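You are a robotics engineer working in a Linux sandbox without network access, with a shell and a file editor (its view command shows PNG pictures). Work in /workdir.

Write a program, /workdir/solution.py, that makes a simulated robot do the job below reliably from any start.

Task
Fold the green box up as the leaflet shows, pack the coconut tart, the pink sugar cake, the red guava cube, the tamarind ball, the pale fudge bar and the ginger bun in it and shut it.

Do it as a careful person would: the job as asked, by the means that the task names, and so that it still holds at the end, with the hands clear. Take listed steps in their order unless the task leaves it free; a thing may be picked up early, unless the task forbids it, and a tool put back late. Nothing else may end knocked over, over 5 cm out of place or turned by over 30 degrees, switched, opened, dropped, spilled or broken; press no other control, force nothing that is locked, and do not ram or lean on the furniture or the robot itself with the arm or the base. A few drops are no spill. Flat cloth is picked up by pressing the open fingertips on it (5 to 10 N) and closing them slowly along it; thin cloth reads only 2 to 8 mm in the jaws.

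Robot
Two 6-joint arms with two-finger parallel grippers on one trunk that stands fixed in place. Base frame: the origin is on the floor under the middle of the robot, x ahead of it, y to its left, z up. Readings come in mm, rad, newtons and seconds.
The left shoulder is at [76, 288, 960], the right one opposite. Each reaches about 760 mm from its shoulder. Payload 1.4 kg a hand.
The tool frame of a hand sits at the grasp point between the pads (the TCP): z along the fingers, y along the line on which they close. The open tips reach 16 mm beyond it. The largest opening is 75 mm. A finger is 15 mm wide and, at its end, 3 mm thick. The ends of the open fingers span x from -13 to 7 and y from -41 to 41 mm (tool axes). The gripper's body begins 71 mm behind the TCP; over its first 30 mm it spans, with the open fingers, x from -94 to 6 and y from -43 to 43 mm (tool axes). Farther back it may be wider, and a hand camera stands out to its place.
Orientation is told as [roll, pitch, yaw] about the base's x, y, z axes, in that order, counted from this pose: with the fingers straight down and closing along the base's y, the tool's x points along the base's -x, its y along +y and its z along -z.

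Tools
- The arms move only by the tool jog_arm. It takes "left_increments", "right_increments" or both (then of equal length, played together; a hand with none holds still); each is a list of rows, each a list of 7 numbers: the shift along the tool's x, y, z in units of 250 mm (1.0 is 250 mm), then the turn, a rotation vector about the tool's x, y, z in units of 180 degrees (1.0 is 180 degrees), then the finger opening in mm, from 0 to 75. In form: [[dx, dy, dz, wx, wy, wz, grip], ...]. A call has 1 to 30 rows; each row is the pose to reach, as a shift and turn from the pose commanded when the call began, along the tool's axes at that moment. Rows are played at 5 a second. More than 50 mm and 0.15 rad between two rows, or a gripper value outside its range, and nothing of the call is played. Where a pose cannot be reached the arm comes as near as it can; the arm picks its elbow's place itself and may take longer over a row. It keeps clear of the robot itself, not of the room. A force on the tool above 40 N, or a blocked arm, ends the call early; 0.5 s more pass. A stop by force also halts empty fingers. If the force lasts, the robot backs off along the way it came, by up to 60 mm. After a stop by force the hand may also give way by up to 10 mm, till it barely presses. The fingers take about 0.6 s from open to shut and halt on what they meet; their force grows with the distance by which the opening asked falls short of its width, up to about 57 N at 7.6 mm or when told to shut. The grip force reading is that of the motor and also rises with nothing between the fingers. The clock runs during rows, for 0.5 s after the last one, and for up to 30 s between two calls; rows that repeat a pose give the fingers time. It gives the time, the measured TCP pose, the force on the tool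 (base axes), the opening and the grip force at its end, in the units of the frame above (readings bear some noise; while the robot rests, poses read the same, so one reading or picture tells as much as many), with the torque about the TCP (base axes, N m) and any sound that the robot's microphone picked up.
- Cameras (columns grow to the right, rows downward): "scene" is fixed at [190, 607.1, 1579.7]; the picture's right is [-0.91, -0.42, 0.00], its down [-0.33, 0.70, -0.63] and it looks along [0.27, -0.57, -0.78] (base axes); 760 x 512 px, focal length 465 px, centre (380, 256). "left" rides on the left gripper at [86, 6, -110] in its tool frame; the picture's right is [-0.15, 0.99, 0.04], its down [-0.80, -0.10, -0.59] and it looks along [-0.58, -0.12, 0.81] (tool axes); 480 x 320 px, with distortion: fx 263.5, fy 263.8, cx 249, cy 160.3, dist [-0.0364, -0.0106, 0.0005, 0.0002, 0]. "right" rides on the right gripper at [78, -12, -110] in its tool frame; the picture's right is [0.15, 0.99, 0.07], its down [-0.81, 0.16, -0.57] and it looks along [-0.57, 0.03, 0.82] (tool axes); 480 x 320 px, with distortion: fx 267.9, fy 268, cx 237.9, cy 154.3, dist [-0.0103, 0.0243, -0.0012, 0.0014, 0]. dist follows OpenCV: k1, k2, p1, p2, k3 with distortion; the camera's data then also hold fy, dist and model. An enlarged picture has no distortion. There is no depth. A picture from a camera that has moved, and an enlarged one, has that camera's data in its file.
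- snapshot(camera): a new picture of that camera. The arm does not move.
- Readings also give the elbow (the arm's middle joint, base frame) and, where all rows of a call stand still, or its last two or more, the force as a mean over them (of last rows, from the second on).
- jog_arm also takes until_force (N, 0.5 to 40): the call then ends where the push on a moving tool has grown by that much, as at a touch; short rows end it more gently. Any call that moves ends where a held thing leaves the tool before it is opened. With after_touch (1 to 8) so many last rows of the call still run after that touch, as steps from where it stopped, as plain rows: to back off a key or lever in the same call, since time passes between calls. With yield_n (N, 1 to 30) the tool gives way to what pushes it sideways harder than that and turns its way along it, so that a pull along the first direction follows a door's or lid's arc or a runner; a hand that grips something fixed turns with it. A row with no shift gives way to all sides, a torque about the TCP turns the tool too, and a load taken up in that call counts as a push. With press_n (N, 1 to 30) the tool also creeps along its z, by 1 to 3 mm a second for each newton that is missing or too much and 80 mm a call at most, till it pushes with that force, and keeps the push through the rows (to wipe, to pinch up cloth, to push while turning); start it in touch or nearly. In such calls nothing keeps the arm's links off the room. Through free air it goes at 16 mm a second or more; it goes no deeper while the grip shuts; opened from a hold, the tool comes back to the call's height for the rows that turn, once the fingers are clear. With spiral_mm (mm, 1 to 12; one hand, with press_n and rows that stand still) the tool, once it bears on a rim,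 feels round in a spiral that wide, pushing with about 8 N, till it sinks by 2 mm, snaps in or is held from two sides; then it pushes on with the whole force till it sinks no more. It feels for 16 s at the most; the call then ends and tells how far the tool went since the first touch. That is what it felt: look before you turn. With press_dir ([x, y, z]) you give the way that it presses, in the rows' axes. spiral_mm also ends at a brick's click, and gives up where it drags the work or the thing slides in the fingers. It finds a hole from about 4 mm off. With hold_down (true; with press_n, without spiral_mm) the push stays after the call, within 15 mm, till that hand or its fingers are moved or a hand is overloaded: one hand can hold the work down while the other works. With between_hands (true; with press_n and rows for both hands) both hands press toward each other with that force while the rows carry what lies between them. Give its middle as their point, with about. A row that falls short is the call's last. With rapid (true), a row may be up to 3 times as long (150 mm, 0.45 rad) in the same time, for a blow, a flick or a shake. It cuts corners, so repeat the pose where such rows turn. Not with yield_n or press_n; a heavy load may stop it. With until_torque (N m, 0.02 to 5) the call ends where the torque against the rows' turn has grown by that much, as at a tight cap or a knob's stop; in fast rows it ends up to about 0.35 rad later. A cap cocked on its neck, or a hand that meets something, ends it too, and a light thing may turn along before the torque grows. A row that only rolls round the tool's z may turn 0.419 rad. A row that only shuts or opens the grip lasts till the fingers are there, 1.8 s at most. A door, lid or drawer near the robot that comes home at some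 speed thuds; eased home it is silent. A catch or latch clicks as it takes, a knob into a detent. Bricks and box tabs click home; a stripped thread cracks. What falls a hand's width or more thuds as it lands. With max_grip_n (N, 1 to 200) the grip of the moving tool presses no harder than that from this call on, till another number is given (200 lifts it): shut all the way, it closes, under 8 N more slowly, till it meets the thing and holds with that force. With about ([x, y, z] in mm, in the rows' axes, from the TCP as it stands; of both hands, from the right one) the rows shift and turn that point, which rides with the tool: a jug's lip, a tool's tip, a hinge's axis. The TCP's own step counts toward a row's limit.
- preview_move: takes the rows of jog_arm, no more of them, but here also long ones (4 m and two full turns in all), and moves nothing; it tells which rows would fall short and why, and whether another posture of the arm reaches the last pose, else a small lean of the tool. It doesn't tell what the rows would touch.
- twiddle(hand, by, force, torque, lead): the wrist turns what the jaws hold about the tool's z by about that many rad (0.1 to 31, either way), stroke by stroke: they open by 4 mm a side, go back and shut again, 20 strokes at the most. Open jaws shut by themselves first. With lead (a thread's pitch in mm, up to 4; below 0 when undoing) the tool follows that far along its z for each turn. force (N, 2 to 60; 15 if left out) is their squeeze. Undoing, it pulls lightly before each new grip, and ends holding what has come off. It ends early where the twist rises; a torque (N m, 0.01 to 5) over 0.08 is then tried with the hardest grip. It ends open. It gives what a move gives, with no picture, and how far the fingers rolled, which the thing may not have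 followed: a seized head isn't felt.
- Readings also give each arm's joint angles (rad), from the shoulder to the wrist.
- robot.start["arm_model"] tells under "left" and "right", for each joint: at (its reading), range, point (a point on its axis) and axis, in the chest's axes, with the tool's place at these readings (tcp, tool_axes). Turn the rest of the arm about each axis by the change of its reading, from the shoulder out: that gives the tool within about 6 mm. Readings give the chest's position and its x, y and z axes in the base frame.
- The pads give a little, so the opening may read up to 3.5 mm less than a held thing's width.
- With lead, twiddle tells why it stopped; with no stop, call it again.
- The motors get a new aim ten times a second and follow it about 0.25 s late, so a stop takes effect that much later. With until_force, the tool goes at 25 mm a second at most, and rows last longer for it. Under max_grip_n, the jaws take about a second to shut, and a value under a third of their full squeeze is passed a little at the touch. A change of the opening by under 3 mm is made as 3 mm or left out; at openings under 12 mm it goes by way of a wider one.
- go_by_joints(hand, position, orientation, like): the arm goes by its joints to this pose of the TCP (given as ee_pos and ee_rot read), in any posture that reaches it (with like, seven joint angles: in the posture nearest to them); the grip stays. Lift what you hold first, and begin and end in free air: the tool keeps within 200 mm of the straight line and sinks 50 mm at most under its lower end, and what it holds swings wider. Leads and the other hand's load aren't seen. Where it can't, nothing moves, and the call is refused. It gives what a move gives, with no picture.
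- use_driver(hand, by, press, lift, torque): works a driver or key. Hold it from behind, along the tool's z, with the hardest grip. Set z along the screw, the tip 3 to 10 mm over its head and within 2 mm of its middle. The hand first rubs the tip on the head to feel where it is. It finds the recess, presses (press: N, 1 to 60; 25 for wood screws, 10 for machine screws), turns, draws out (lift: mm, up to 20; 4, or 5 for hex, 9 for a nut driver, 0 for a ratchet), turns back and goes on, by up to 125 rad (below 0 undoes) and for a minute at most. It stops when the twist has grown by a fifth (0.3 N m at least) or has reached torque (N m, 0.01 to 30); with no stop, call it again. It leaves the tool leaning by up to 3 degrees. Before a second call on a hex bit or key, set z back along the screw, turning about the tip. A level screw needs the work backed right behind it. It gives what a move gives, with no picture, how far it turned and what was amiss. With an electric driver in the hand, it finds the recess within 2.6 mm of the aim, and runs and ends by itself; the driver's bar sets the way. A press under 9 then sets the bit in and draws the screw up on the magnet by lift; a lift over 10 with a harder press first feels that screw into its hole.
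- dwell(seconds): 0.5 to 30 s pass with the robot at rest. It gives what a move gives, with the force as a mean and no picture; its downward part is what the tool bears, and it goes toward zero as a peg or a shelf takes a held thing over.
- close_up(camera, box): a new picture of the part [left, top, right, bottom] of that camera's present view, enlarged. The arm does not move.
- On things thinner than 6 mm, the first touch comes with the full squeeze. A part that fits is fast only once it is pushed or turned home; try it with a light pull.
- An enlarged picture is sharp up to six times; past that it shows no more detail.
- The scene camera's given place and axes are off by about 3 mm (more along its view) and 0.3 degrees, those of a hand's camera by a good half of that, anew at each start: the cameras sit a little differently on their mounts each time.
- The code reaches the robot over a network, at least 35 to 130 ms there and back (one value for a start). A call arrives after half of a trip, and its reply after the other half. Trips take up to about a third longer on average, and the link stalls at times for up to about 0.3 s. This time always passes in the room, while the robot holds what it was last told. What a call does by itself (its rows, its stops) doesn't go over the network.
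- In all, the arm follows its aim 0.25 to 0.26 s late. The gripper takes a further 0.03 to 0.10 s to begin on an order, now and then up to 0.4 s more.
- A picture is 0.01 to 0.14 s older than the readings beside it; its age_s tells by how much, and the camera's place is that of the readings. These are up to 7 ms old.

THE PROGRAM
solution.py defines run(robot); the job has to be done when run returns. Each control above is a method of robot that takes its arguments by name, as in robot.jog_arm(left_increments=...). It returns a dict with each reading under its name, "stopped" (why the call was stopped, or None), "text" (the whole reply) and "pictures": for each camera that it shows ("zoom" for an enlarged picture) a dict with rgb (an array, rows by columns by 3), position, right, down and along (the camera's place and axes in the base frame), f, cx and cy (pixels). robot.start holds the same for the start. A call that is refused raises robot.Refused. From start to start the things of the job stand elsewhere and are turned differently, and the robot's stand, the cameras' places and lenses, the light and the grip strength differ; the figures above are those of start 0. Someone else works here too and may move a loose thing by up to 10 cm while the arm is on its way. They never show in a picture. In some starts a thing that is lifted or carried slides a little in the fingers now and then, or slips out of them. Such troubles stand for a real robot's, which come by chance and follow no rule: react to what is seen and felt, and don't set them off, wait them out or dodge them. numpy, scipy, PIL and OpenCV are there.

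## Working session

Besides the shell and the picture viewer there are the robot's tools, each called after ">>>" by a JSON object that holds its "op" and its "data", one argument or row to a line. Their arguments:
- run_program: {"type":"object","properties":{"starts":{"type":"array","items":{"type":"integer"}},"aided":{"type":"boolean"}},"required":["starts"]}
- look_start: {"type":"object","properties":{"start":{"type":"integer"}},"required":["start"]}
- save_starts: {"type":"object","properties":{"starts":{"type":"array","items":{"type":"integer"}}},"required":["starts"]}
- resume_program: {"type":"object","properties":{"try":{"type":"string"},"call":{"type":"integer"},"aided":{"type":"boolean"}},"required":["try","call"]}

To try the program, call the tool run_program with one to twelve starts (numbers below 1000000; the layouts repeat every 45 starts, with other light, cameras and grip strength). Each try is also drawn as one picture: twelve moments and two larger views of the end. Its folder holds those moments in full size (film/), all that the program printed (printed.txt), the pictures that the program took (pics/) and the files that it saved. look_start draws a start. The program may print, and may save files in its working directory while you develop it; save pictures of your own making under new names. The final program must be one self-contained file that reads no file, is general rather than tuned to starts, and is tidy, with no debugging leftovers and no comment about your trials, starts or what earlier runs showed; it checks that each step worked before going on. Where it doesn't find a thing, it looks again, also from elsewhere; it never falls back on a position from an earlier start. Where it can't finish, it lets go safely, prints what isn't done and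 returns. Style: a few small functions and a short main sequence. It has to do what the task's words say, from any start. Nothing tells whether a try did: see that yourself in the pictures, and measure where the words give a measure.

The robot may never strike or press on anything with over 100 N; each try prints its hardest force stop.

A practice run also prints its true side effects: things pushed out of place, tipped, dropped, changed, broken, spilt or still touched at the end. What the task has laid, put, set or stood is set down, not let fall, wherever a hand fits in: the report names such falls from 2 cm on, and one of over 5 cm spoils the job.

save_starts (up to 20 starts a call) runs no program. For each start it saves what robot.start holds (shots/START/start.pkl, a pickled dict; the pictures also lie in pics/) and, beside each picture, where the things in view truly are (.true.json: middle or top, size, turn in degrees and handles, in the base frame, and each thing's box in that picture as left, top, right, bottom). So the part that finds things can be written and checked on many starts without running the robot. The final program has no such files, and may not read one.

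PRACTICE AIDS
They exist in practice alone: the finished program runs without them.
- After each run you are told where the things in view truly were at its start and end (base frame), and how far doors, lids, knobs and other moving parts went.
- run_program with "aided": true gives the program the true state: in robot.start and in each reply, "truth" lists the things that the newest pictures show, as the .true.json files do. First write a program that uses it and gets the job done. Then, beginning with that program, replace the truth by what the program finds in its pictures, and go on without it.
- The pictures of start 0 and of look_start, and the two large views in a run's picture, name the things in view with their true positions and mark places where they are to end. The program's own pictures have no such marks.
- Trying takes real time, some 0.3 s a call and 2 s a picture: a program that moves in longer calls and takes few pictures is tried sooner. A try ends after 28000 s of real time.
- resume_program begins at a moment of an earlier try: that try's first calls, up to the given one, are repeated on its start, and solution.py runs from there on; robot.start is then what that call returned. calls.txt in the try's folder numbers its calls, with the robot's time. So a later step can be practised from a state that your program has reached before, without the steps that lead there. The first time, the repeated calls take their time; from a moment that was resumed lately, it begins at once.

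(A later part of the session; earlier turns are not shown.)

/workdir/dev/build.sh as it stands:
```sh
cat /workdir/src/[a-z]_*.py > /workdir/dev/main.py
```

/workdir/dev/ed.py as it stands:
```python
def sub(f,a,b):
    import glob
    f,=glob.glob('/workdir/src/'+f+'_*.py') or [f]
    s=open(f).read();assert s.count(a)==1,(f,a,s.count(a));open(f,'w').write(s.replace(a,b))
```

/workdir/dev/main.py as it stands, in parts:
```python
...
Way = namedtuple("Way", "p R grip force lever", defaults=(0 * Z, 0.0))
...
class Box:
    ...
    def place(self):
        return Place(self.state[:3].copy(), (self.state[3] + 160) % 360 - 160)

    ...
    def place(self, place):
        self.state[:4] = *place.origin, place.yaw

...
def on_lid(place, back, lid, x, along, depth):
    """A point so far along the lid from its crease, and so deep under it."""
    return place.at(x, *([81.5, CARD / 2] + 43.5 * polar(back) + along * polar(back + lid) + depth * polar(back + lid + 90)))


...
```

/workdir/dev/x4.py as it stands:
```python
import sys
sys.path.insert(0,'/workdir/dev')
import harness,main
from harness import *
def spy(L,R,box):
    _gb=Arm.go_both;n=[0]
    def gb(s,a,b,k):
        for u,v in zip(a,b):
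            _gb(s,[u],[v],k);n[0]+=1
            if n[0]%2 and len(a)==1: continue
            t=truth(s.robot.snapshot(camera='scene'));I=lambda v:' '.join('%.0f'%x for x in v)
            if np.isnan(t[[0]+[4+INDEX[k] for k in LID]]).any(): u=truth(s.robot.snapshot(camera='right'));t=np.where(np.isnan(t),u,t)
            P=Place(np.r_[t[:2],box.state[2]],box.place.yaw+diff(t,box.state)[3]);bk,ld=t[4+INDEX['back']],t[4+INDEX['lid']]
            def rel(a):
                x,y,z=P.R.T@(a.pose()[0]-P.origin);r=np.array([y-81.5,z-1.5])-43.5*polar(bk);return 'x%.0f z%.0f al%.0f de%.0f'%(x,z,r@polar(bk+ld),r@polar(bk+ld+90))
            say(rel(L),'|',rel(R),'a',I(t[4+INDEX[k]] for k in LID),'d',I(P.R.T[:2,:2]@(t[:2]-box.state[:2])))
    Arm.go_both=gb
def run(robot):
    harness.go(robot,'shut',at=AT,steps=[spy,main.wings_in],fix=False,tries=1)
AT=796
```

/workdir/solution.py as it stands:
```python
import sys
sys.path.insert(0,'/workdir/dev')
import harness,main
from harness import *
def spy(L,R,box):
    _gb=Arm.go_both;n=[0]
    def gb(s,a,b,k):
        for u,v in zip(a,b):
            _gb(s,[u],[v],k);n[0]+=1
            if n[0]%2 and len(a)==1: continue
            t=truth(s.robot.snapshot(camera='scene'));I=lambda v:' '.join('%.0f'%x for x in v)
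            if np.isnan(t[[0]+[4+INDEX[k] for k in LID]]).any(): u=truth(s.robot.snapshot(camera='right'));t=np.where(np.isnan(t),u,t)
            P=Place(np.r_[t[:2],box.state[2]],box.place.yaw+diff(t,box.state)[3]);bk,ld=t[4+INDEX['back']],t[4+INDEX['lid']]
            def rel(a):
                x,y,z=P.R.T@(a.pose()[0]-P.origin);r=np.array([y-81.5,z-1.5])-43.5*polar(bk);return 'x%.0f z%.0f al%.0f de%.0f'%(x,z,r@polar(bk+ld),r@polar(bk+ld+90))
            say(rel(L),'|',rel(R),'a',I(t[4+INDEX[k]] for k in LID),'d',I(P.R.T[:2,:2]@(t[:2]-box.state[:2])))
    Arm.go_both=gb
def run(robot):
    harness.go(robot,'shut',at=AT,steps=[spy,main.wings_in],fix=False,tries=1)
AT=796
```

```bash
cd /workdir && ls runs | tail -14 && for r in runs/146_* runs/147_*; do echo $r; cut -c1-150 $r/log.txt | head -40; done
```

```text
141_start9
142_start9
143_start9
144_start46
145_start11
145_start46
145_start50
145_start53
145_start57
145_start62
145_start64
145_start9
146_start62
147_start62
runs/146_start62
0 /workdir/runs/145_start62/at796.pkl 0.30000000000001137
796 resumed 0.006999999999999895
796 STEP spy t 1603.4 real 0
796 STEP wings_in t 1603.4 real 0
806 x112 z149 al107 de45 | x-117 z144 al101 de45 a 47 26 73 nan d 0 1
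810 x98 z149 al107 de48 | x-99 z144 al102 de47 a 46 26 100 nan d 0 1
814 x97 z146 al107 de48 | x-94 z143 al104 de45 a 57 31 110 nan d -2 -2
818 x97 z135 alnan denan | x-88 z131 alnan denan a nan 36 114 94 d -7 -4
822 x97 z117 alnan denan | x-86 z112 alnan denan a nan 46 64 95 d -8 -3
826 x97 z95 alnan denan | x-86 z88 alnan denan a nan 52 64 95 d -8 -3
830 x96 z81 alnan denan | x-86 z80 alnan denan a nan 54 64 91 d -9 -2
834 x134 z79 alnan denan | x-84 z67 alnan denan a nan nan 64 55 d -29 -4
837 x162 z80 alnan denan | x-104 z68 alnan denan a nan nan 64 nan d -29 -4
840 x162 z99 alnan denan | x-103 z96 alnan denan a nan nan nan 55 d -29 -4
843 x160 z127 alnan denan | x-105 z123 alnan denan a nan 26 64 55 d -29 -4
846 x160 z144 al99 de58 | x-109 z135 al89 de58 a 44 26 64 nan d -29 -4
846 END real 60
runs/147_start62
0 /workdir/runs/145_start62/at796.pkl 0.30000000000001137
796 resumed 0.006999999999999895
796 STEP spy t 1603.4 real 0
796 STEP wings_in t 1603.4 real 0
805 x113 z138 al97 de44 | x-116 z142 al100 de45 a 46 27 72 72 d 1 -0
809 x100 z139 al96 de47 | x-98 z143 al101 de48 a 45 27 99 nan d -0 -1
813 x98 z139 al99 de48 | x-100 z144 al103 de58 a 50 33 95 nan d -1 -9
817 x100 z127 alnan denan | x-98 z129 alnan denan a nan 38 94 89 d -2 -11
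821 x100 z114 alnan denan | x-100 z109 alnan denan a nan 48 93 89 d -2 -11
825 x98 z91 alnan denan | x-105 z83 alnan denan a nan 65 90 90 d -2 -11
829 x98 z81 alnan denan | x-107 z79 alnan denan a nan 65 89 89 d 1 -14
833 x97 z70 alnan denan | x-107 z74 alnan denan a nan 64 88 88 d 3 -18
837 x99 z65 alnan denan | x-105 z67 alnan denan a nan 65 88 86 d 3 -18
841 x99 z58 alnan denan | x-103 z63 alnan denan a nan 66 91 90 d 3 -18
844 x107 z65 alnan denan | x-110 z58 alnan denan a nan 62 84 83 d 3 -18
847 x132 z68 alnan denan | x-136 z61 alnan denan a nan 59 81 81 d 3 -17
850 x130 z90 alnan denan | x-136 z93 alnan denan a nan 59 81 81 d 3 -17
853 x131 z119 alnan denan | x-139 z115 alnan denan a nan 59 81 81 d 3 -17
855 x129 z137 al66 de-66 | x-137 z139 al72 de-64 a 73 59 81 81 d 3 -17
855 END real 73
```

```bash
cd /workdir && cat dev/harness.py dev/wg.py
```

```text
import main,pickle,os,time,traceback,builtins
from main import *
cv2.setNumThreads(1)
np.set_printoptions(linewidth=200,suppress=True,precision=1)
TRUE={'front':'front wall','top':'wall top','inner':'inner wall','back':'back wall','lid':'lid','flap':'lid flap'}
for a,b in(('near ','left '),('far ','right ')):
    for n in('side','front ear','back ear','wing'): TRUE[a+n]=b+n.replace('wing','lid wing')
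G=dict(calls=0,frame=0*Z,step='',fix=False)
def say(*a):
    with open('log.txt','a') as f: builtins.print(G['calls'],*a,file=f)
main.print=lambda *a,**k:say('!!',*a)
class Proxy:
    def __init__(s,r): s.r,s.start,s.Refused=r,r.start,r.Refused
    def __getattr__(s,n):
        f=getattr(s.r,n)
        def call(**k):
            G['calls']+=1;r=f(**k);s.last=r
            if r.get('stopped'): say('stop',sys._getframe(3).f_code.co_name,r['stopped'][:100])
            if 'heard:' in r['text']: say('heard',r['text'].partition('heard:')[2].partition('\n')[0])
            return r
        return call
def truth(r):
    s=np.full(19,np.nan);T={t['name']:t for t in r.get('truth',[])}
    for n,t in TRUE.items():
        for k,v in T.items():
            if 'now' in v and k[10:]==t: s[4+INDEX[n]]=v['now']
    b=T.get('green box')
    if b:
        s[:2]=b['centre'][:2]-turn(Z,b['yaw'])[:2,1]*81.5*(1-polar(b['tilt'])[0])+G['frame'][:2];s[3]=b['yaw'];s[4]=b['tilt'];s[4+INDEX['back']]-=b['tilt']
    return s
def diff(a,t):
    d=a-t;d[3]=(d[3]+90)%180-90;return d
_look=Box.look
def look(s,view,*moved,**k):
    prior=s.state.copy();err=None
    try: _look(s,view,*moved,**k)
    except Trouble as e: err=e
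    t=truth(s.robot.last);d=diff(s.state,t)
    bad={n:(round(s[n]),round(t[4+i])) for n,i in INDEX.items() if abs(d[4+i])>4 or(n in moved and t[4+i]==t[4+i])}
    say('look',s.state[[0,1,3]].round(),'err',d[[0,1,3]],'sup %.2f'%G['fit'].support,bad,err or '')
    with open('looks.pkl','ab') as f: pickle.dump((G['calls'],G['step'],moved,prior,t,[*s.robot.last['pictures'].values()][0],G['view'].p,G['view'].R,np.packbits(G['view'].clear)),f)
    if G['fix'] and(err or(np.abs(d)>[7,7,9,4]+[9]*15).any()):
        say('FIXED');s.state=s.state-np.nan_to_num(d);s.seen=s.state.copy()
    elif err: raise err
    L=G['L'];pickle.dump((L,L.other,s,G['calls'],G['frame']),open('at%d.pkl'%G['calls'],'wb'))
Box.look=look
_fit=main.fit
def fit(view,*a,**k):
    f=_fit(view,*a,**k)
    if G.get('view') is not view or f.support>G['fit'].support: G.update(view=view,fit=f)
    return f
main.fit=fit
_cal=main.calibrate
def calibrate(arm,state,ways):
    G['frame']=0*Z;t=truth(G['start']);G['frame']=np.nan_to_num(state[:3]-t[:3])
    _cal(arm,state,ways);say('cal',arm.name,(arm.offset*1000).round(),arm.shift,'frame',G['frame'])
main.calibrate=calibrate
def traced(name):
    f=getattr(main,name)
    def g(arm,*a,**k):
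        try: return f(arm,*a,**k)
        finally: say(' ',name,'w',arm.width,'e',(arm.pose()[0]-arm.way.p).round(),'f',arm.way.force.round())
    setattr(main,name,g)
for n in('catch','pinch','follow'): traced(n)
Arm.taken_at=None
Arm.__getstate__=lambda s:{**s.__dict__,'robot':None,'reply':{k:v for k,v in s.reply.items() if k not in('pictures','truth')}}
Box.__getstate__=lambda s:{**s.__dict__,'robot':None,'last':None}
def go(robot,resume=None,at=None,until=None,fix=False,steps=None,tries=3):
    r=Proxy(robot);G['fix']=fix;names=[s.__name__ for s in STEPS]
    if robot.start['t']:
        import glob
        def gap(f): a=pickle.load(open(f,'rb'))[0].reply;return abs(a['t']-robot.start['t'])+sum(np.abs(np.subtract(a[k],robot.start[k])).sum() for k in('left_ee_pos','right_ee_pos'))
        f=min(glob.glob('/workdir/runs/*/%s.pkl'%('at%d'%at if at else resume)),key=gap);say(f,gap(f))
        L,R,box,G['calls'],G['frame']=pickle.load(open(f,'rb'));i=names.index(resume) if resume in names else 0
        box.sweets=getattr(box,'sweets',0);box.covered=getattr(box,'covered',0);L.robot=R.robot=box.robot=r;q=L.q;L.read(robot.start);say('resumed',np.abs(q-L.q).max())
    else:
        G['start']=robot.start;box=Box(r);L,R=Arm(r,'left',box),Arm(r,'right',box);L.other,R.other=R,L;i=0
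    t0=time.time();G['L']=L;L.box=R.box=box
    for step in steps or STEPS[i:]:
        G['step']=n=step.__name__;pickle.dump((L,R,box,G['calls'],G['frame']),open(n+'.pkl','wb'));say('STEP',n,'t',L.reply['t'],'real',round(time.time()-t0))
        if n==until: break
        try: ok=attempt(step,L,R,box,tries)
        except Exception: say(traceback.format_exc());ok=False
        if not ok: builtins.print('FAILED',n);break
    else: pickle.dump((L,R,box,G['calls'],G['frame']),open('end.pkl','wb'));say('END real',round(time.time()-t0))

def watch(box,names,arms=('right',),cam='right',when=lambda:True):
    _play=Arm.play
    def play(s,*a):
        _play(s,*a)
        if s.name in arms and when():
            t=truth(s.robot.snapshot(camera=cam or s.name));P=box.place;I=lambda v:' '.join('%.0f'%x for x in v)
            say('tip',I(P.R.T@(s.pose()[0]-P.origin)),'f',I(P.R.T@s.way.force),'w',s.width,'a',I(t[4+INDEX[n]] for n in names),'d',I(t[:2]-P.origin[:2]) )
    Arm.play=play
def peek(box,names,funcs,cam=None):
    """log the true angles after each go() called straight from these functions"""
    on=[0];watch(box,names,('left','right'),cam,lambda:on[0]);_go=Arm.go
    def go(s,*a,**k):
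        on[0]=sys._getframe(1).f_code.co_name in funcs
        try: _go(s,*a,**k)
        finally: on[0]=0
    Arm.go=go
import sys
def rel(box,s):
    T={t['name']:t for t in box.robot.last.get('truth',[]) if t['name'] in KINDS}
    if not T: return ''
    t=min(T.values(),key=lambda t:apart(t['centre']+G['frame'],s.p));return t['name'][:4],(s.p-t['centre']-G['frame'])[:2].round()
_sw=main.sweets_in
def sweets_in(view,table):
    r=list(_sw(view,table));G['sw']=r
    with open('sweets.pkl','ab') as f: pickle.dump((G['calls'],np.float16(view.rgb),view.K,view.p,view.R,np.packbits(view.clear),table),f)
    return r
main.sweets_in=sweets_in
_pick=main.pick
def pick(right,box,sweet,*a):
    e=rel(box,sweet);r=_pick(right,box,sweet,*a);s=min(G['sw'],key=lambda s:apart(s.p,sweet.p),default=None)
    say('pick',sweet.name[:4],int(sweet.whole),*e,s and(int(s.whole),(s.p-sweet.p)[:2].round()),'tilt',r,'w',right.width);return r
main.pick=pick
_packed=main.packed
def packed(left,box):
    r=_packed(left,box);P=box.place
    say('in',r[0],len(r[1]),*['%s %d %d t%d'%(t['name'][:2],*((t['centre']+G['frame']-P.origin)@P.R)[:2],t['tilt']) for t in box.robot.last.get('truth',[]) if t['name'] in KINDS and t['centre'][1]>60][-6 if r[0]>4 else 9:]);return r
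main.packed=packed

def spy_shut():
    I=lambda v:' '.join('%.0f'%x for x in v);_play=Arm.play;n=[0]
    def play(s,*a):
        _play(s,*a)
        f=sys._getframe(2).f_code.co_name;g=sys._getframe(3).f_code.co_name
        if G['step']=='shut' and (sys._getframe(1).f_code.co_name=='go_both' or 'tuck_flap' in (f,g,sys._getframe(4).f_code.co_name)):
            n[0]+=1
            if n[0]%2 and f!='tuck_flap': return
            t=truth(s.robot.snapshot(camera='left'));P=Place(np.r_[t[:2],s.box.state[2]],s.box.place.yaw+diff(t,s.box.state)[3])
            say('~',*[x for a in ([s,s.other] if f=='wings_in' else [s]) for x in (a.name[0],I(P.R.T@(a.pose()[0]-P.origin)))],'f',I(P.R.T@s.way.force),'a',I(t[4+INDEX[k]] for k in LID+('flap',)),'d',I(P.R.T[:2,:2]@(t[:2]-s.box.state[:2])),'%.0f'%(P.yaw-s.box.place.yaw))
    Arm.play=play

def spy_roll(rows=6,funcs=('roll_over',)):
    I=lambda v:' '.join('%.0f'%x for x in v);_play=Arm.play;n=[0]
    def play(s,path,options,others=None):
        fr=[sys._getframe(k).f_code.co_name for k in (2,3)]
        if s.name!='right' or not set(fr)&set(funcs): return _play(s,path,options,others)
        for i in range(0,len(path),rows):
            _play(s,path[i:i+rows],options);n[0]+=1
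            if fr[0]=='follow' and n[0]%3: continue
            t=truth(s.robot.snapshot(camera='right'));P=s.box.place
            say('~',I(P.R.T@(s.pose()[0]+s.width/2*s.pose()[1][:,1]-P.origin)+[0,81.5,0]),'w%.0f'%s.width,'f',I((P.R.T@s.way.force)[1:]),'a',I(t[4+INDEX[k]] for k in FRONT+('near front ear','near side','base')),'d',I(t[:2]-P.origin[:2]),'L',I(np.degrees(log(s.other.pose()[1]@s.other.way.R.T))))
    Arm.play=play
import sys,glob,numpy as np
n=int(sys.argv[2])
for f in sorted(glob.glob('/workdir/runs/%s/log.txt'%sys.argv[1])):
    rows=[]
    def flush():
        if rows: print(f.split('/')[3].replace('_start','/'),' | '.join(rows[:n]),'=>',rows[-1])
        rows.clear()
    for l in open(f):
        w=l.split()
        if len(w)>22 and w[1]=='~' and w[6]=='r':
            b,lid,nw,fw=map(float,w[15:19]);b=90 if b!=b else b;s=np.radians(b+lid);h=np.array([81.5+43.5*np.cos(np.radians(b)),1.5+43.5*np.sin(np.radians(b))]);o='%.0f'%(b+lid)
            for k,a in(3,fw),(7,nw):
                x,y,z=map(float,w[k:k+3]);r=[y,z]-h;o+=' %s%d,%.0f,%.0f'%(w[k-1],abs(x),r@[-np.sin(s),np.cos(s)],a)
            rows.append(o+' d'+w[21])
        elif len(w)>1 and w[1]=='look': flush()
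    flush()
```

```bash
cd /workdir && for r in 145_start53 145_start9 145_start57; do echo $r; grep ' ~ l .* r ' runs/$r/log.txt | cut -c1-90 | head -12; done
```

```text
145_start53
843 ~ l 113 88 135 r -112 86 124 f -3 -0 0 a 47 27 68 73 96 d -3 4 -0
846 ~ l 102 83 136 r -98 81 124 f -6 -0 0 a 49 27 90 91 96 d -4 4 -1
849 ~ l 101 53 130 r -94 57 119 f -6 -0 0 a 58 31 99 91 96 d -5 3 -1
852 ~ l 98 27 119 r -96 31 108 f -6 -0 0 a 68 34 103 93 96 d -2 -0 -0
855 ~ l 98 9 103 r -93 16 95 f -6 -0 -0 a 72 43 109 94 96 d -2 -0 -0
858 ~ l 97 -8 83 r -92 0 75 f -6 -0 -0 a 78 50 109 94 96 d -2 -0 -0
861 ~ l 96 -13 71 r -94 -2 64 f -6 0 -1 a 78 56 104 94 96 d -2 -0 1
864 ~ l 97 -15 59 r -93 -2 55 f -6 0 -1 a 78 62 103 92 96 d -2 -0 1
867 ~ l 96 -19 54 r -93 -6 51 f -6 0 -1 a 78 62 103 91 96 d -2 1 1
870 ~ l 97 -19 46 r -90 -11 43 f -6 -0 -1 a 80 64 105 91 96 d -3 5 -0
145_start9
868 ~ l 112 94 135 r -113 88 126 f -3 -0 0 a nan 25 65 70 92 d -3 5 -1
871 ~ l 99 87 136 r -99 82 126 f -6 -0 0 a nan 26 89 92 92 d -3 5 -1
874 ~ l 98 55 132 r -97 55 120 f -6 -0 0 a nan 29 93 92 92 d -3 3 -2
877 ~ l 97 25 120 r -96 33 109 f -6 -0 0 a nan 33 97 94 92 d -1 1 -0
880 ~ l 96 6 105 r -96 19 95 f -6 0 -0 a nan 41 98 94 92 d 1 -0 1
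883 ~ l 96 -11 84 r -95 1 76 f -6 0 -0 a nan 48 98 94 nan d 0 1 1
886 ~ l 95 -15 70 r -96 -4 63 f -6 0 -1 a nan 55 94 94 nan d -0 2 1
889 ~ l 96 -16 60 r -96 -5 54 f -6 0 -1 a nan nan 94 94 nan d -0 2 1
892 ~ l 95 -18 54 r -95 -7 50 f -6 0 -1 a nan nan 93 93 nan d 0 3 1
895 ~ l 94 -22 45 r -95 -9 44 f -6 0 -1 a nan nan 93 91 nan d 1 5 1
145_start57
821 ~ l 114 93 132 r -112 95 123 f -3 0 0 a nan 27 72 74 96 d -0 -2 1
824 ~ l 99 89 133 r -100 89 124 f -6 -0 0 a nan 27 93 93 96 d -0 -2 -0
827 ~ l 100 60 129 r -99 63 119 f -6 -0 0 a nan 33 96 91 96 d 0 -4 -1
830 ~ l 100 30 120 r -98 40 111 f -6 -0 0 a nan 36 100 90 96 d 0 -4 -0
833 ~ l 100 8 103 r -95 18 93 f -6 0 -0 a nan 44 109 90 96 d -1 -3 1
836 ~ l 98 -7 86 r -86 -4 72 f -6 -0 -0 a nan 49 118 93 nan d -9 1 -0
839 ~ l 96 -11 72 r -85 -6 63 f -6 -0 -1 a nan 52 117 93 nan d -9 4 -1
842 ~ l 97 -18 62 r -86 -11 54 f -6 -0 -1 a nan 54 117 91 nan d -9 6 -1
845 ~ l 100 -20 49 r -84 -20 47 f -6 -0 -1 a nan nan 86 89 nan d -13 12 -3
848 ~ l 100 -23 46 r -83 -21 43 f -6 -0 -1 a nan nan 86 88 nan d -13 12 -3
```

```bash
cd /workdir && cat src/d_box.py
```

```text
class Box:
    """What is known of the box: its place, the angle of each crease, and how full it is."""

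    def __init__(self, robot):
        self.robot, self.state = robot, np.r_[400, 0, 740, 0, np.zeros(len(PANELS))]
        self.seen, self.sweets, self.covered = self.state.copy(), 0, 0

    def __getitem__(self, name):
        return self.state[4 + INDEX[name]]

    def __setitem__(self, name, angle):
        self.state[4 + INDEX[name]] = angle

    @property
    def place(self):
        return Place(self.state[:3].copy(), (self.state[3] + 160) % 360 - 160)

    @place.setter
    def place(self, place):
        self.state[:4] = *place.origin, place.yaw

    def touches(self, points):
        """How many of the points come near a panel."""
        axes, origins = frames(self.state)
        local = (points - origins[:, None]) @ axes
        return np.sum((np.abs(local[..., 2]) < 12) & (panel_at(local) == np.arange(len(axes))[:, None]))

    def find_flat(self):
        """Find the flat box, and the table's height, with the fixed camera."""
        view = scene_view(self.robot)
        seen = fit(view, search(view, self.state, 180), np.r_[30, 30, 20, 10, np.zeros(len(PANELS))], reach=10)
        if seen.support < 0.45:
            raise Trouble("the box is not to be seen")
        self.state = seen.state

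    def look(self, view, *moved, choices=()):
        """Measure the box in a view. The creases named have one of the choices of angles,
        or else lie anywhere between where they were last seen and where they were meant to go."""
        loose = [4 + INDEX[name] for name in moved]
        spread = np.r_[10, 10, 0, 4, 0.3 + 1.5 * (np.abs(self.state[4:]) > 5)]
        spread[loose] = 5 if choices else 12
        angles = choices or np.linspace(self.state[loose], self.seen[loose], 3 if moved else 1)
        guesses = np.tile(self.state, (len(angles), 1))
        guesses[:, loose] = angles

        def merit(guess):
            seen = fit(view, guess, spread)
            strayed = np.linalg.norm((seen.state - guess) / np.maximum(spread, 1))
            trust = seen.support - 0.04 * min(strayed, 5) - 0.025 * (guess != self.state).any()
            return trust - misfit(view, seen), trust, seen.state.tolist()

        best = max(map(merit, guesses))
        if view.fixed or best[1] < 0.45:
            best = max(best, *(merit(search(view, guess, 40)) for guess in guesses))
        if view.fixed and best[1] < 0.45 and not choices:
            best = max(best, *(merit(search(view, guess, 180)) for guess in guesses))
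        if best[1] < 0.35:
            raise Trouble("the box does not look as it should")
        self.state, self.seen = np.array(best[2]), np.array(best[2])


def vantage(arm, box, spot, slant=20, side=180, distance=290):
    """A hand pose that shows a spot on the box, with the camera as nearly as may be on the given side."""
    axes, origins = frames(box.state)
    target = box.place.at(*spot)
    distance = max(distance, (rotated(axes[OWNER], RIM) + origins[OWNER] - target)[:, 2].max() + 175)
    sides = box.place.yaw + side + np.array([0, -30, 30, -60, 60, -90, 90])
    ways = (gaze(arm, target + 25 * heading(side), target + distance * turn(heading(side + 90), slant + more) @ Z,
                 heading(side)) for side in sides for more in (0, -10, 10, -20, 20))
    return first(arm, filter(roomy, ways))


def measure(left, box, way, *moved):
    """Measure the box with the hand's camera from this pose, or else with the fixed one."""
    left.swing(way)
    view = hand_view(left)
    if not worked(box.robot, box.look, view, *moved):
        overview(left, box, *moved)
        left.swing(way)
    return view


def survey(left, box, spot, *moved, **angles):
    return measure(left, box, vantage(left, box, spot, **angles), *moved)


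def overview(left, box, *moved, choices=()):
    """Measure the box with the fixed camera, which sees all of it once the arms are out of the way."""
    propped = box["base"] > 15
    if not propped:
        rest(left.other, 0.6)
    rest(left, 2.0 if propped else -1.3)
    corners = box.place.origin * Z + list(itertools.product((200, 680), (-120, 600), [0]))
    box.look(scene_view(box.robot, corners), *moved, choices=choices)


def first(arm, ways):
    """The first of the way points that is well within reach."""
    for way in ways:
        if arm.solve(way, margin=0.08) is not None:
            return way
    raise Trouble(f"the {arm.name} hand cannot reach its work")


def shifted(arm, way, step):
    """The way point, moved by as much of the step as the arm can reach."""
    ways = (way._replace(p=way.p + share * step) for share in (1, 0.8, 0.6, 0.3))
    return next((moved for moved in ways if arm.solve(moved, margin=0.04) is not None), way)


def get_bearings(left, right, box):
    """Find the flat box and calibrate both arms on it."""
    rest(right, 0.6)
    rest(left, -1.3)
    box.find_flat()
    before = box.place
    rest(left, 1.2)
    for arm, low, high, swivel in (right, -300, 220, 0.6), (left, 0, 480, -1.3):
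        calibrate(arm, box.state, viewpoints(arm, before, [220, low, 170], [520, high, 330]))
        rest(arm, swivel)
    check = Box(box.robot)
    check.find_flat()
    if np.linalg.norm(check.place.at(*MIDDLE) - before.at(*MIDDLE)) > 6:
        raise Trouble("the box was moved meanwhile")
```

```bash
cd /workdir/dev && python - <<'E'
from ed import sub
sub('g','''    return Way(on_lid(place, back, lid, side * (97 + off), 98, np.interp(back + lid, [74, 150], [38, 30])),
''','''    depth, pull = (np.interp(back + lid, [78, 140], ends) for ends in ((38, 30), (0, 22)))
    return Way(on_lid(place, back, lid, side * (97 + off), 96, depth) - pull * place.R @ Y,
''')
E
sh build.sh && python dry2.py 17 && cp x4.py ../solution.py
```

```text
get_bearings 45 {}
sides_up 93 {'z': (18, 'sides_up:901>fold_up:831')}
ears_in 46 {'z': (29, 'ears_in:972>hold_down:940'), 'hands': (33, 'ears_in:975>ear_in:958')}
front_wall_up 22 {}
front_wall_over 44 {}
back_wall_up 12 {}
wings_up 92 {}
flap_in 53 {'z': (34, 'flap_in:1180>fold_up:831')}
set_down 11 {}
pack 117 {'plate': (34, 'put:1364>grip:274')}
lid_over 9 {}
shut 193 {'plate': (27, 'shut:1527>wings_in:1488')}
```

>>> {"op": "resume_program", "data": {
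  "try": "145_start62",
  "call": 796,
  "aided": true
}}

```text
start 62: the program ran to its end; ended at 1651 s after 59 calls; force stops 0; side effects: none; picture: runs/148_start62/film.png
truly, at the start (base frame, mm): green box middle [489.0, 269.0, 745.0], turned -6.0 degrees; coconut tart middle [507.0, -222.0, 757.0], turned 52.0 degrees; green box inside top [490.0, 271.0, 746.0], turned -6.0 degrees; pink sugar cake middle [489.0, -163.0, 759.0], turned -96.0 degrees; red guava cube middle [572.0, -146.0, 759.0], turned -112.0 degrees; tamarind ball middle [473.0, -111.0, 761.0], turned 142.0 degrees; pale fudge bar middle [580.0, -196.0, 757.0], turned -8.0 degrees; ginger bun middle [516.0, -76.0, 759.0], turned -115.0 degrees; green box left front ear middle [352.0, 177.0, 745.0], turned to 0.0 degrees (shut 90.0, open 0.0); green box inner wall middle [474.0, 117.0, 745.0], turned to 0.0 degrees (shut 90.0, open 0.0); green box left side middle [362.0, 282.0, 745.0], turned to 0.0 degrees (shut 90.0, open 0.0); green box wall top middle [477.0, 142.0, 745.0], turned to -0.0 degrees (shut 90.0, open 0.0); green box front wall middle [479.0, 166.0, 745.0], turned to -0.0 degrees (shut 90.0, open 0.0); green box left back ear middle [372.0, 384.0, 745.0], turned to 0.0 degrees (shut 90.0, open 0.0); green box right front ear middle [606.0, 152.0, 745.0], turned to 0.0 degrees (shut 90.0, open 0.0); green box back wall middle [500.0, 372.0, 745.0], turned to -0.0 degrees (shut 90.0, open 0.0)
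truly, at the end (base frame, mm): green box middle [432.0, 197.0, 745.0], turned 62.0 degrees; coconut tart middle [424.0, 265.0, 756.0], turned 170.0 degrees; green box inside top [431.0, 198.0, 746.0], turned 62.0 degrees; pink sugar cake middle [475.0, 239.0, 759.0], turned 24.0 degrees; red guava cube middle [450.0, 185.0, 758.0], turned 28.0 degrees; tamarind ball middle [400.0, 216.0, 760.0], turned -92.0 degrees; pale fudge bar middle [422.0, 137.0, 756.0], turned 111.0 degrees; ginger bun middle [372.0, 169.0, 758.0], turned -18.0 degrees; green box left lid wing middle [372.0, 113.0, 820.0], turned to 86.2 degrees (shut 90.0, open 0.0); green box right lid wing middle [467.0, 295.0, 820.0], turned to 86.4 degrees (shut 90.0, open 0.0); green box right back ear middle [401.0, 307.0, 766.0], turned to 88.9 degrees (shut 90.0, open 0.0); green box left back ear middle [325.0, 161.0, 767.0], turned to 88.8 degrees (shut 90.0, open 0.0); green box left side middle [383.0, 103.0, 766.0], turned to 88.9 degrees (shut 90.0, open 0.0); green box right side middle [482.0, 292.0, 766.0], turned to 89.1 degrees (shut 90.0, open 0.0); green box lid middle [409.0, 209.0, 832.0], turned to 63.3 degrees (shut 90.0, open 0.0); green box back wall middle [357.0, 237.0, 766.0], turned to 81.0 degrees (shut 90.0, open 0.0)
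truly, parts that move: green box left front ear turns from 90 (shut) to 0 (open) degrees: 0 at the start, 0 to 0 on the way, 0 at the end; green box inner wall turns from 90 (shut) to 0 (open) degrees: 0 at the start, 0 to 98.2 on the way, 98.2 at the end; green box left side turns from 90 (shut) to 0 (open) degrees: 0 at the start, 0 to 88.9 on the way, 88.9 at the end; green box wall top turns from 90 (shut) to 0 (open) degrees: -0 at the start, -0 to 80.8 on the way, 80.8 at the end; green box front wall turns from 90 (shut) to 0 (open) degrees: -0 at the start, -0 to 89.4 on the way, 89.4 at the end; green box left back ear turns from 90 (shut) to 0 (open) degrees: 0 at the start, 0 to 94.7 on the way, 88.8 at the end; green box right front ear turns from 90 (shut) to 0 (open) degrees: 0 at the start, 0 to 0 on the way, 0 at the end; green box back wall turns from 90 (shut) to 0 (open) degrees: -0 at the start, -0 to 81 on the way, 81 at the end
```

```bash
cd /workdir && cut -c1-150 runs/148_start62/log.txt | head -40
```

```text
0 /workdir/runs/145_start62/at796.pkl 0.30000000000001137
796 resumed 0.006999999999999895
796 STEP spy t 1603.4 real 0
796 STEP wings_in t 1603.4 real 0
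805 x112 z136 al94 de44 | x-117 z140 al98 de45 a 47 27 70 72 d 1 -0
809 x97 z137 al94 de46 | x-101 z141 al98 de48 a 46 26 98 nan d 0 -2
813 x99 z137 al96 de48 | x-100 z140 al98 de57 a 53 31 94 nan d -1 -11
817 x101 z124 alnan denan | x-97 z126 alnan denan a nan 37 95 88 d -3 -14
821 x100 z110 alnan denan | x-101 z105 alnan denan a nan 43 93 88 d -3 -14
825 x98 z90 alnan denan | x-107 z81 alnan denan a nan 51 87 90 d 2 -19
829 x97 z79 alnan denan | x-108 z71 alnan denan a nan 58 86 91 d 2 -19
833 x101 z69 alnan denan | x-105 z65 alnan denan a nan 62 86 90 d -2 -20
837 x101 z59 alnan denan | x-105 z61 alnan denan a nan 62 86 88 d -2 -19
841 x99 z55 alnan denan | x-108 z57 alnan denan a nan 63 86 88 d -1 -18
844 x113 z62 alnan denan | x-111 z51 alnan denan a nan 63 86 86 d -1 -17
847 x120 z67 alnan denan | x-132 z60 alnan denan a nan 63 86 86 d -1 -17
850 x132 z89 alnan denan | x-132 z91 alnan denan a nan 63 86 86 d -1 -17
853 x134 z118 alnan denan | x-133 z115 alnan denan a nan 63 86 86 d -1 -17
855 x130 z131 al40 de-77 | x-132 z138 al54 de-77 a 81 63 86 86 d -1 -17
855 END real 82
```

```bash
cd /workdir && cat src/b_see.py src/c_cal.py
```

```text
# ---------------------------------------------------------------- seeing the box

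class Place(namedtuple("Place", "origin yaw")):
    """Where the box is: the table under the middle of its base, with y toward the lid."""

    @property
    def R(self):
        return turn(Z, self.yaw)

    def at(self, x, y, z=0.0):
        return self.origin + self.R @ [x, y, z]

    def moved(self, x, y, yaw=0.0):
        return Place(np.array([x, y, self.origin[2]]), yaw)

    def toward(self, goal, share):
        """Part of the way to another place, turning about the middle of the flat blank."""
        yaw = self.yaw + share * (goal.yaw - self.yaw)
        return Place((1 - share) * self.at(*MIDDLE) + share * goal.at(*MIDDLE) - turn(Z, yaw) @ MIDDLE, yaw)


Panel = namedtuple("Panel", "parent hinge out outline")


def blank():
    """The panels of the flat box, each with the crease by which it hangs on its parent."""
    def mirrored(*half):
        return np.array(half + tuple((-x, y) for x, y in half[::-1]))
    panels = {
        "base": Panel(None, 81.5 * Y, -Y, mirrored((106.5, -81.5), (106.5, 81.5))),
        "front": Panel("base", -81.5 * Y, -Y, mirrored((106.5, -124), (106.5, -81.5))),
        "top": Panel("front", -124 * Y, -Y, mirrored((102.6, -131.3), (103, -124))),
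        "inner": Panel("top", -131.3 * Y, -Y, mirrored(
            (40.7, -171.8), (42.5, -174.7), (73.5, -174.7), (75.3, -171.8), (100, -171.8), (102.6, -131.3))),
        "back": Panel(None, 81.5 * Y, Y, mirrored((106.2, 81.5), (106.2, 125))),
        "lid": Panel("back", 125 * Y, Y, mirrored((102, 125), (102, 277.5))),
        "flap": Panel("lid", 277.5 * Y, Y, mirrored((97, 277.5), (85.2, 312.3)))}
    for side, which in (NEAR, "near "), (FAR, "far "):
        for name, parent, hinge, out, *outline in (
                ("side", "base", 106.5, side * X, (106.5, -78.5), (149, -78.5), (149, 78.5), (106.5, 78.5)),
                ("front ear", which + "side", 78.5, -Y,
                 (109.3, -78.5), (109.3, -133.3), (137.2, -133.3), (147.2, -113.5), (147.2, -78.5)),
                ("back ear", which + "side", 78.5, Y,
                 (109.3, 78.5), (147.2, 78.5), (147.2, 109.5), (137.2, 129.2), (109.3, 129.2)),
                ("wing", "lid", 102, side * X,
                 (102, 131.8), (113, 136), (124, 148.5), (136.6, 169.7), (136.6, 257.7), (102, 271.3))):
            panels[which + name] = Panel(parent, hinge * out, out, np.array(outline[::side]) * [side, 1])
    return panels


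PANELS = blank()
MIDDLE = 70 * Y
INDEX = {name: i for i, name in enumerate(PANELS)}
CHART = np.full((1200, 1200), -1, np.int16)
for _name, _panel in PANELS.items():
    cv2.fillPoly(CHART, [np.int32(np.round(2 * _panel.outline + 400))], INDEX[_name])


def panel_at(points):
    column, row = np.clip(2 * points[..., :2] + 400.5, 0, 1199).astype(int).T
    return CHART[row, column].T


def rim_points():
    """Points around all panels, once for each face: panel, face, place, outward direction, whether cut."""
    found = []
    for i, panel in enumerate(PANELS.values()):
        corners = np.pad(panel.outline, ((0, 0), (0, 1)))
        for a, b in zip(corners, np.roll(corners, -1, 0)):
            count = int(np.linalg.norm(b - a) / 7)
            found += [(i, face, a + (b - a) * (k + 0.5) / count, np.cross(unit(b - a), Z))
                      for k in range(count) for face in (-1, 1)]
    owner, face, points, out = map(np.array, zip(*found))
    return owner, face, points, out, panel_at(points + 1.4 * out) < 0


OWNER, FACE, RIM, OUTWARD, CUT = rim_points()


def frames(state):
    """Axes and origins that take each panel from the flat blank to the room."""
    placed = {None: (turn(Z, state[3]), state[:3] + CARD / 2 * Z)}
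    for (name, panel), angle in zip(PANELS.items(), state[4:]):
        R, origin = placed[panel.parent]
        folded = R @ turn([panel.out[1], -panel.out[0], 0], angle)
        placed[name] = folded, origin + (R - folded) @ panel.hinge
    return map(np.array, zip(*(placed[name] for name in PANELS)))


class View:
    """A picture without distortion or colour cast, and the place of its camera."""

    def __init__(self, picture, fixed=False):
        self.fixed = fixed
        self.K = np.array([[picture["f"], 0, picture["cx"] - 0.5],
                           [0, picture.get("fy") or picture["f"], picture["cy"] - 0.5], [0, 0, 1]])
        self.p, self.R = camera_place(picture)
        rgb = cv2.undistort(np.float32(picture["rgb"]) + 3, self.K, picture.get("dist"))
        self.clear = cv2.erode(np.uint8(rgb[..., 0] > 2), np.ones((5, 5)), borderValue=0)
        rgb = cv2.GaussianBlur(np.maximum(rgb, 1), (0, 0), 0.8)
        self.rgb = rgb / np.median(rgb[rgb.min(2) > 0.85 * np.percentile(rgb.min(2), 97)], axis=0)
        red, green, blue = np.moveaxis(self.rgb, 2, 0)
        self.greenness = green - (red + blue) / 2
        self.green = np.uint8(green > np.maximum(1.22 * red, 1.08 * blue))

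    def project(self, points, shake=np.zeros(6)):
        seen = (points - self.p - shake[:3]) @ exp(shake[3:] / 200) @ self.R @ self.K.T
        return seen[..., :2] / np.maximum(seen[..., 2:], 1)

    def on_level(self, pixels, height):
        rays = np.insert(pixels, 2, 1, axis=-1) @ np.linalg.inv(self.K).T @ self.R.T
        return self.p + rays * (height - self.p[2]) / np.minimum(rays[..., 2:], -1e-3)


def sample(image, pixels, order=0):
    return ndimage.map_coordinates(image, [pixels[..., 1], pixels[..., 0]], order=order)


def borders(view, state):
    """Where the green should end in this view: panels, points on them, and the way out of the green."""
    axes, origins = frames(state)
    R, eyes = axes[OWNER], np.einsum("pji,pj->pi", axes, view.p - origins)[:, None]

    def depth(points):
        rays = unit(points - view.p) @ axes
        far = -eyes[..., 2] / (rays[..., 2] + 1e-9)
        hit = (far > 0) & (panel_at(eyes + far[..., None] * rays) == np.arange(len(axes))[:, None])
        return np.where(hit, far, np.inf).min(0)

    points, out, normal = rotated(R, RIM) + origins[OWNER], rotated(R, OUTWARD), R[:, :, 2] * FACE[:, None]
    distance, eye = np.linalg.norm(view.p - points, axis=1), unit(view.p - points)
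    pixel = distance / view.K[0, 0]
    aside = unit(np.cross(np.cross(out, normal), eye))
    aside *= np.sign(dot(aside, normal))[:, None]
    points = points + CARD / 2 * np.where(CUT[:, None], normal, aside)
    beyond, across = (np.isfinite(depth(points + way * (2.5 + 2 * pixel[:, None]) * aside)) for way in (1, -1))
    flutes_show = CARD * dot(out, eye) > np.maximum(pixel, 1)
    usable = np.where(CUT, np.where(flutes_show, beyond, (beyond != across) & (dot(normal, eye) > 0)),
                      across & ~beyond)
    pixels = view.project(points)
    usable &= (depth(points) > distance - 6) & (sample(view.clear, pixels) > 0)
    leaving = unit(((aside * np.where(beyond, -1, 1)[:, None]) @ view.R)[:, :2])
    local = np.einsum("nji,nj->ni", R, points - origins[OWNER])
    return OWNER[usable], local[usable], pixels[usable], leaving[usable]


def edges(view, pixels, leaving, reach):
    """How far along each line the green ends, and whether it does."""
    steps = np.arange(-reach - 4, reach + 4.1, 0.25)
    lines = pixels[:, None] + steps[:, None] * leaving[:, None]
    level = sample(view.greenness, lines, 1)
    drop = -4 * ndimage.gaussian_filter1d(level, 2, axis=1, order=1)[:, 12:-12]
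    fair = (sample(view.green, lines[:, :-24]) & sample(view.clear, lines[:, 24:])) > 0
    fair &= (drop > 0.1 * level[:, :-24]) & (drop >= np.roll(drop, 1, 1)) & (drop >= np.roll(drop, -1, 1))
    merit = fair * drop * np.maximum(0, 1 - (steps[12:-12] / (reach + 0.9)) ** 2)
    return steps[12:-12][merit.argmax(1)], merit.max(1, initial=0) > 0.004


Fit = namedtuple("Fit", "state shake weight support")


def fit(view, state, spread, unrest=4.0, reach=22):
    """Fit the box, and the place of a hand's camera a little, to the edges in a view."""
    spread = np.r_[spread, [0.001 if view.fixed else unrest] * 6]
    free, start = np.flatnonzero(spread), np.r_[state, np.zeros(6)]
    values = start.copy()
    for reach in np.r_[np.geomspace(reach, 3, 9), 3, 3]:
        moved = copy.copy(view)
        moved.p, moved.R = view.p + values[-6:-3], exp(values[-3:] / 200) @ view.R
        owner, local, pixels, leaving = borders(moved, values[:-6])
        miss, found = edges(view, pixels, leaving, reach)

        def shift(values):
            axes, origins = frames(values[:-6])
            return dot(view.project(rotated(axes[owner], local) + origins[owner], values[-6:]) - pixels, leaving)

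        slopes = np.transpose([shift(values + 0.01 * step) / 0.01 for step in np.eye(len(values))[free]])
        step, noise = np.zeros(len(free)), reach / 4
        doubt = spread[free] ** 2 + (free < 4) * 2 * (values - start)[free] ** 2
        for _ in range(4):
            trusted = slopes.T * found / (noise ** 2 + (miss - slopes @ step) ** 2) / 4
            weight = trusted @ slopes + np.diag(1 / doubt)
            step = np.linalg.solve(weight, trusted @ miss + (start - values)[free] / doubt)
        values[free] += step
    agree = found & (np.abs(miss) < 1.6)
    return Fit(values[:-6], values[-6:], weight[-6:, -6:], agree.sum() / (len(agree) + 10))


def misfit(view, seen):
    """The share of the box's shape that is not green, and of the green that is not the box."""
    shape = 0 * view.green
    for R, origin, panel in zip(*frames(seen.state), PANELS.values()):
        cv2.fillPoly(shape, [np.int32(view.project(panel.outline @ R[:, :2].T + origin, seen.shake))], 1)
    wrong = cv2.erode((shape ^ view.green) & view.clear, np.ones((5, 5)))
    return wrong.sum() / (((shape | view.green) & view.clear).sum() + 1)


def search(view, state, sweep):
    """Slide and turn the box's shape over the whole table, to where it covers the most green."""
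    corner, cell = np.array([0, -500]), 4
    grid = np.moveaxis(np.mgrid[:230, :330], 0, -1) * cell + corner
    pixels = view.project(np.insert(np.float64(grid), 2, state[2], axis=2))
    chart = np.float32((2.0 * sample(view.green, pixels) - 1) * sample(view.clear, pixels))
    tries = []
    for yaw in state[3] + np.arange(-sweep, sweep + 1, 4):
        shape = np.zeros((170, 170), np.float32)
        for R, origin, panel in zip(*frames(np.r_[state[:3], yaw, state[4:]]), PANELS.values()):
            shadow = view.on_level(view.project(panel.outline @ R[:, :2].T + origin), state[2])
            cv2.fillPoly(shape, [np.int32((shadow - state[:3])[:, 1::-1] / cell + 85.5)], 1)
        scores = cv2.filter2D(chart, -1, 2 * shape - cv2.dilate(shape, np.ones((11, 11))))
        best = np.unravel_index(scores.argmax(), scores.shape)
        tries.append((scores.max(), *grid[best], state[2], yaw))
    return np.r_[max(tries)[1:], state[4:]]


def scene_view(robot, around=None):
    """A picture from the fixed camera: the whole, or the part around some points."""
    if around is None:
        return View(robot.snapshot(camera="scene")["pictures"]["scene"], fixed=True)
    whole = scene_view(robot)
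    pixels = whole.project(around)
    part = np.clip([pixels.min(0), pixels.max(0)], 0, whole.clear.shape[::-1]).astype(int).ravel().tolist()
    return View(robot.close_up(camera="scene", box=part)["pictures"]["zoom"], fixed=True)


def hand_view(arm):
    """A picture from the hand's camera, with the hand itself masked."""
    view = View(arm.robot.snapshot(camera=arm.name)["pictures"][arm.name])
    p, R = arm.pose()
    view.p, view.R = p + R @ arm.eye, R @ arm.eye_axes
    for side in -1, 1:
        finger = (FINGER + arm.width / 2 * Y) * [1, side, 1]
        cv2.fillConvexPoly(view.clear, cv2.convexHull(np.int32(view.project(p + finger @ R.T))), 0)
    view.clear[int(0.81 * len(view.clear)):] = 0
    return view


FINGER = np.array([(8, -3, 3), (8, 6, 3), (-8, -3, 3), (10, -3, -71), (10, 28, -62), (-91, 30, -60), (-91, -4, -60)])


def upright(camera):
    """Tool axes with the fingers straight down and the hand's camera on this side."""
    return np.column_stack([camera, np.cross(camera, Z), -Z])


def heading(degrees):
    return np.r_[polar(degrees), 0]


def gaze(arm, target, eye, camera, grip=75):
    """The way point that shows the target above the fingertips, seen from `eye`."""
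    level = upright(camera)
    now, wanted = level @ unit([-0.36, 0, 0.93]), unit(target - eye)
    R = exp(unit(np.cross(now, wanted)) * np.arccos(now @ wanted)) @ level
    return Way(eye - R @ arm.eye, R, grip)


def rest(arm, swivel=0.0):
    """Draw the arm back above its base, turned away from the other one by `swivel` rad."""
    q = [swivel * np.sign(arm.points[0, 1] * arm.axes[0, 2]), 0, 1.75, 1.25, 1.57, 0]
    arm.swing(Way(*arm.forward(q + arm.offset)[:2], arm.way.grip))


def viewpoints(arm, place, low, high):
    """Hand poses of all sorts, within the given corners, that show the flat box."""
    dice = np.random.default_rng(int(arm.reply["t"] / 100))
    for _ in range(3000):
        eye = dice.uniform(low, high) + place.origin * Z
        target = place.at(*dice.uniform([-80, -120], [80, 220]))
        way = gaze(arm, target, eye, heading(dice.uniform(0, 360)))
        sight = target - eye
        if (way.p[2] > place.origin[2] + 80 and 270 < way.p[0] < 500 and way.R[2, 2] < -0.6
                and 180 < np.linalg.norm(sight) < -1.7 * sight[2] and roomy(way)
                and arm.solve(way, margin=0.15) is not None):
            yield way


def calibrate(arm, state, ways):
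    """Find the joints' offsets, and how the arm's base and camera sit, from views of the flat box."""
    spread = np.r_[0.01, 0.015, 0.015, 0.06, 0.02, 0.06, 15, 8, 5, [2.5] * 3, [0.003] * 3]
    eye, eye_axes, errors, sights = arm.eye, arm.eye_axes, 0 * spread, []

    def misses(errors):
        arm.offset, arm.shift, slid, twist = np.split(errors * spread, [6, 9, 12])
        arm.eye, arm.eye_axes = eye + slid, exp(twist) @ eye_axes
        found = [errors]
        for q, seen_p, seen_R, weight in sights:
            p, R, _ = arm.forward(q + arm.offset)
            miss = np.r_[seen_p - p - R @ arm.eye, 200 * log(seen_R @ (R @ arm.eye_axes).T)]
            found.append(2 * np.arcsinh(weight @ miss / 2))
        return np.concatenate(found)

    for way in itertools.islice(ways, 30):
        if not worked(arm.robot, arm.swing, way):
            continue
        view = hand_view(arm)
        seen = fit(view, state, 0 * state, unrest=30, reach=70 if len(sights) < 3 else 25)
        if seen.support > 0.68:
            weight = np.linalg.cholesky(np.linalg.inv(np.linalg.inv(seen.weight) / 2 + 0.6 * np.eye(6))).T
            sights.append((arm.q, view.p + seen.shake[:3], exp(seen.shake[3:] / 200) @ view.R, weight))
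            errors = least_squares(misses, errors, max_nfev=4).x
            misses(errors)
        if len(sights) == 16:
            return
    raise Trouble(f"the {arm.name} camera does not see the box well enough")
```

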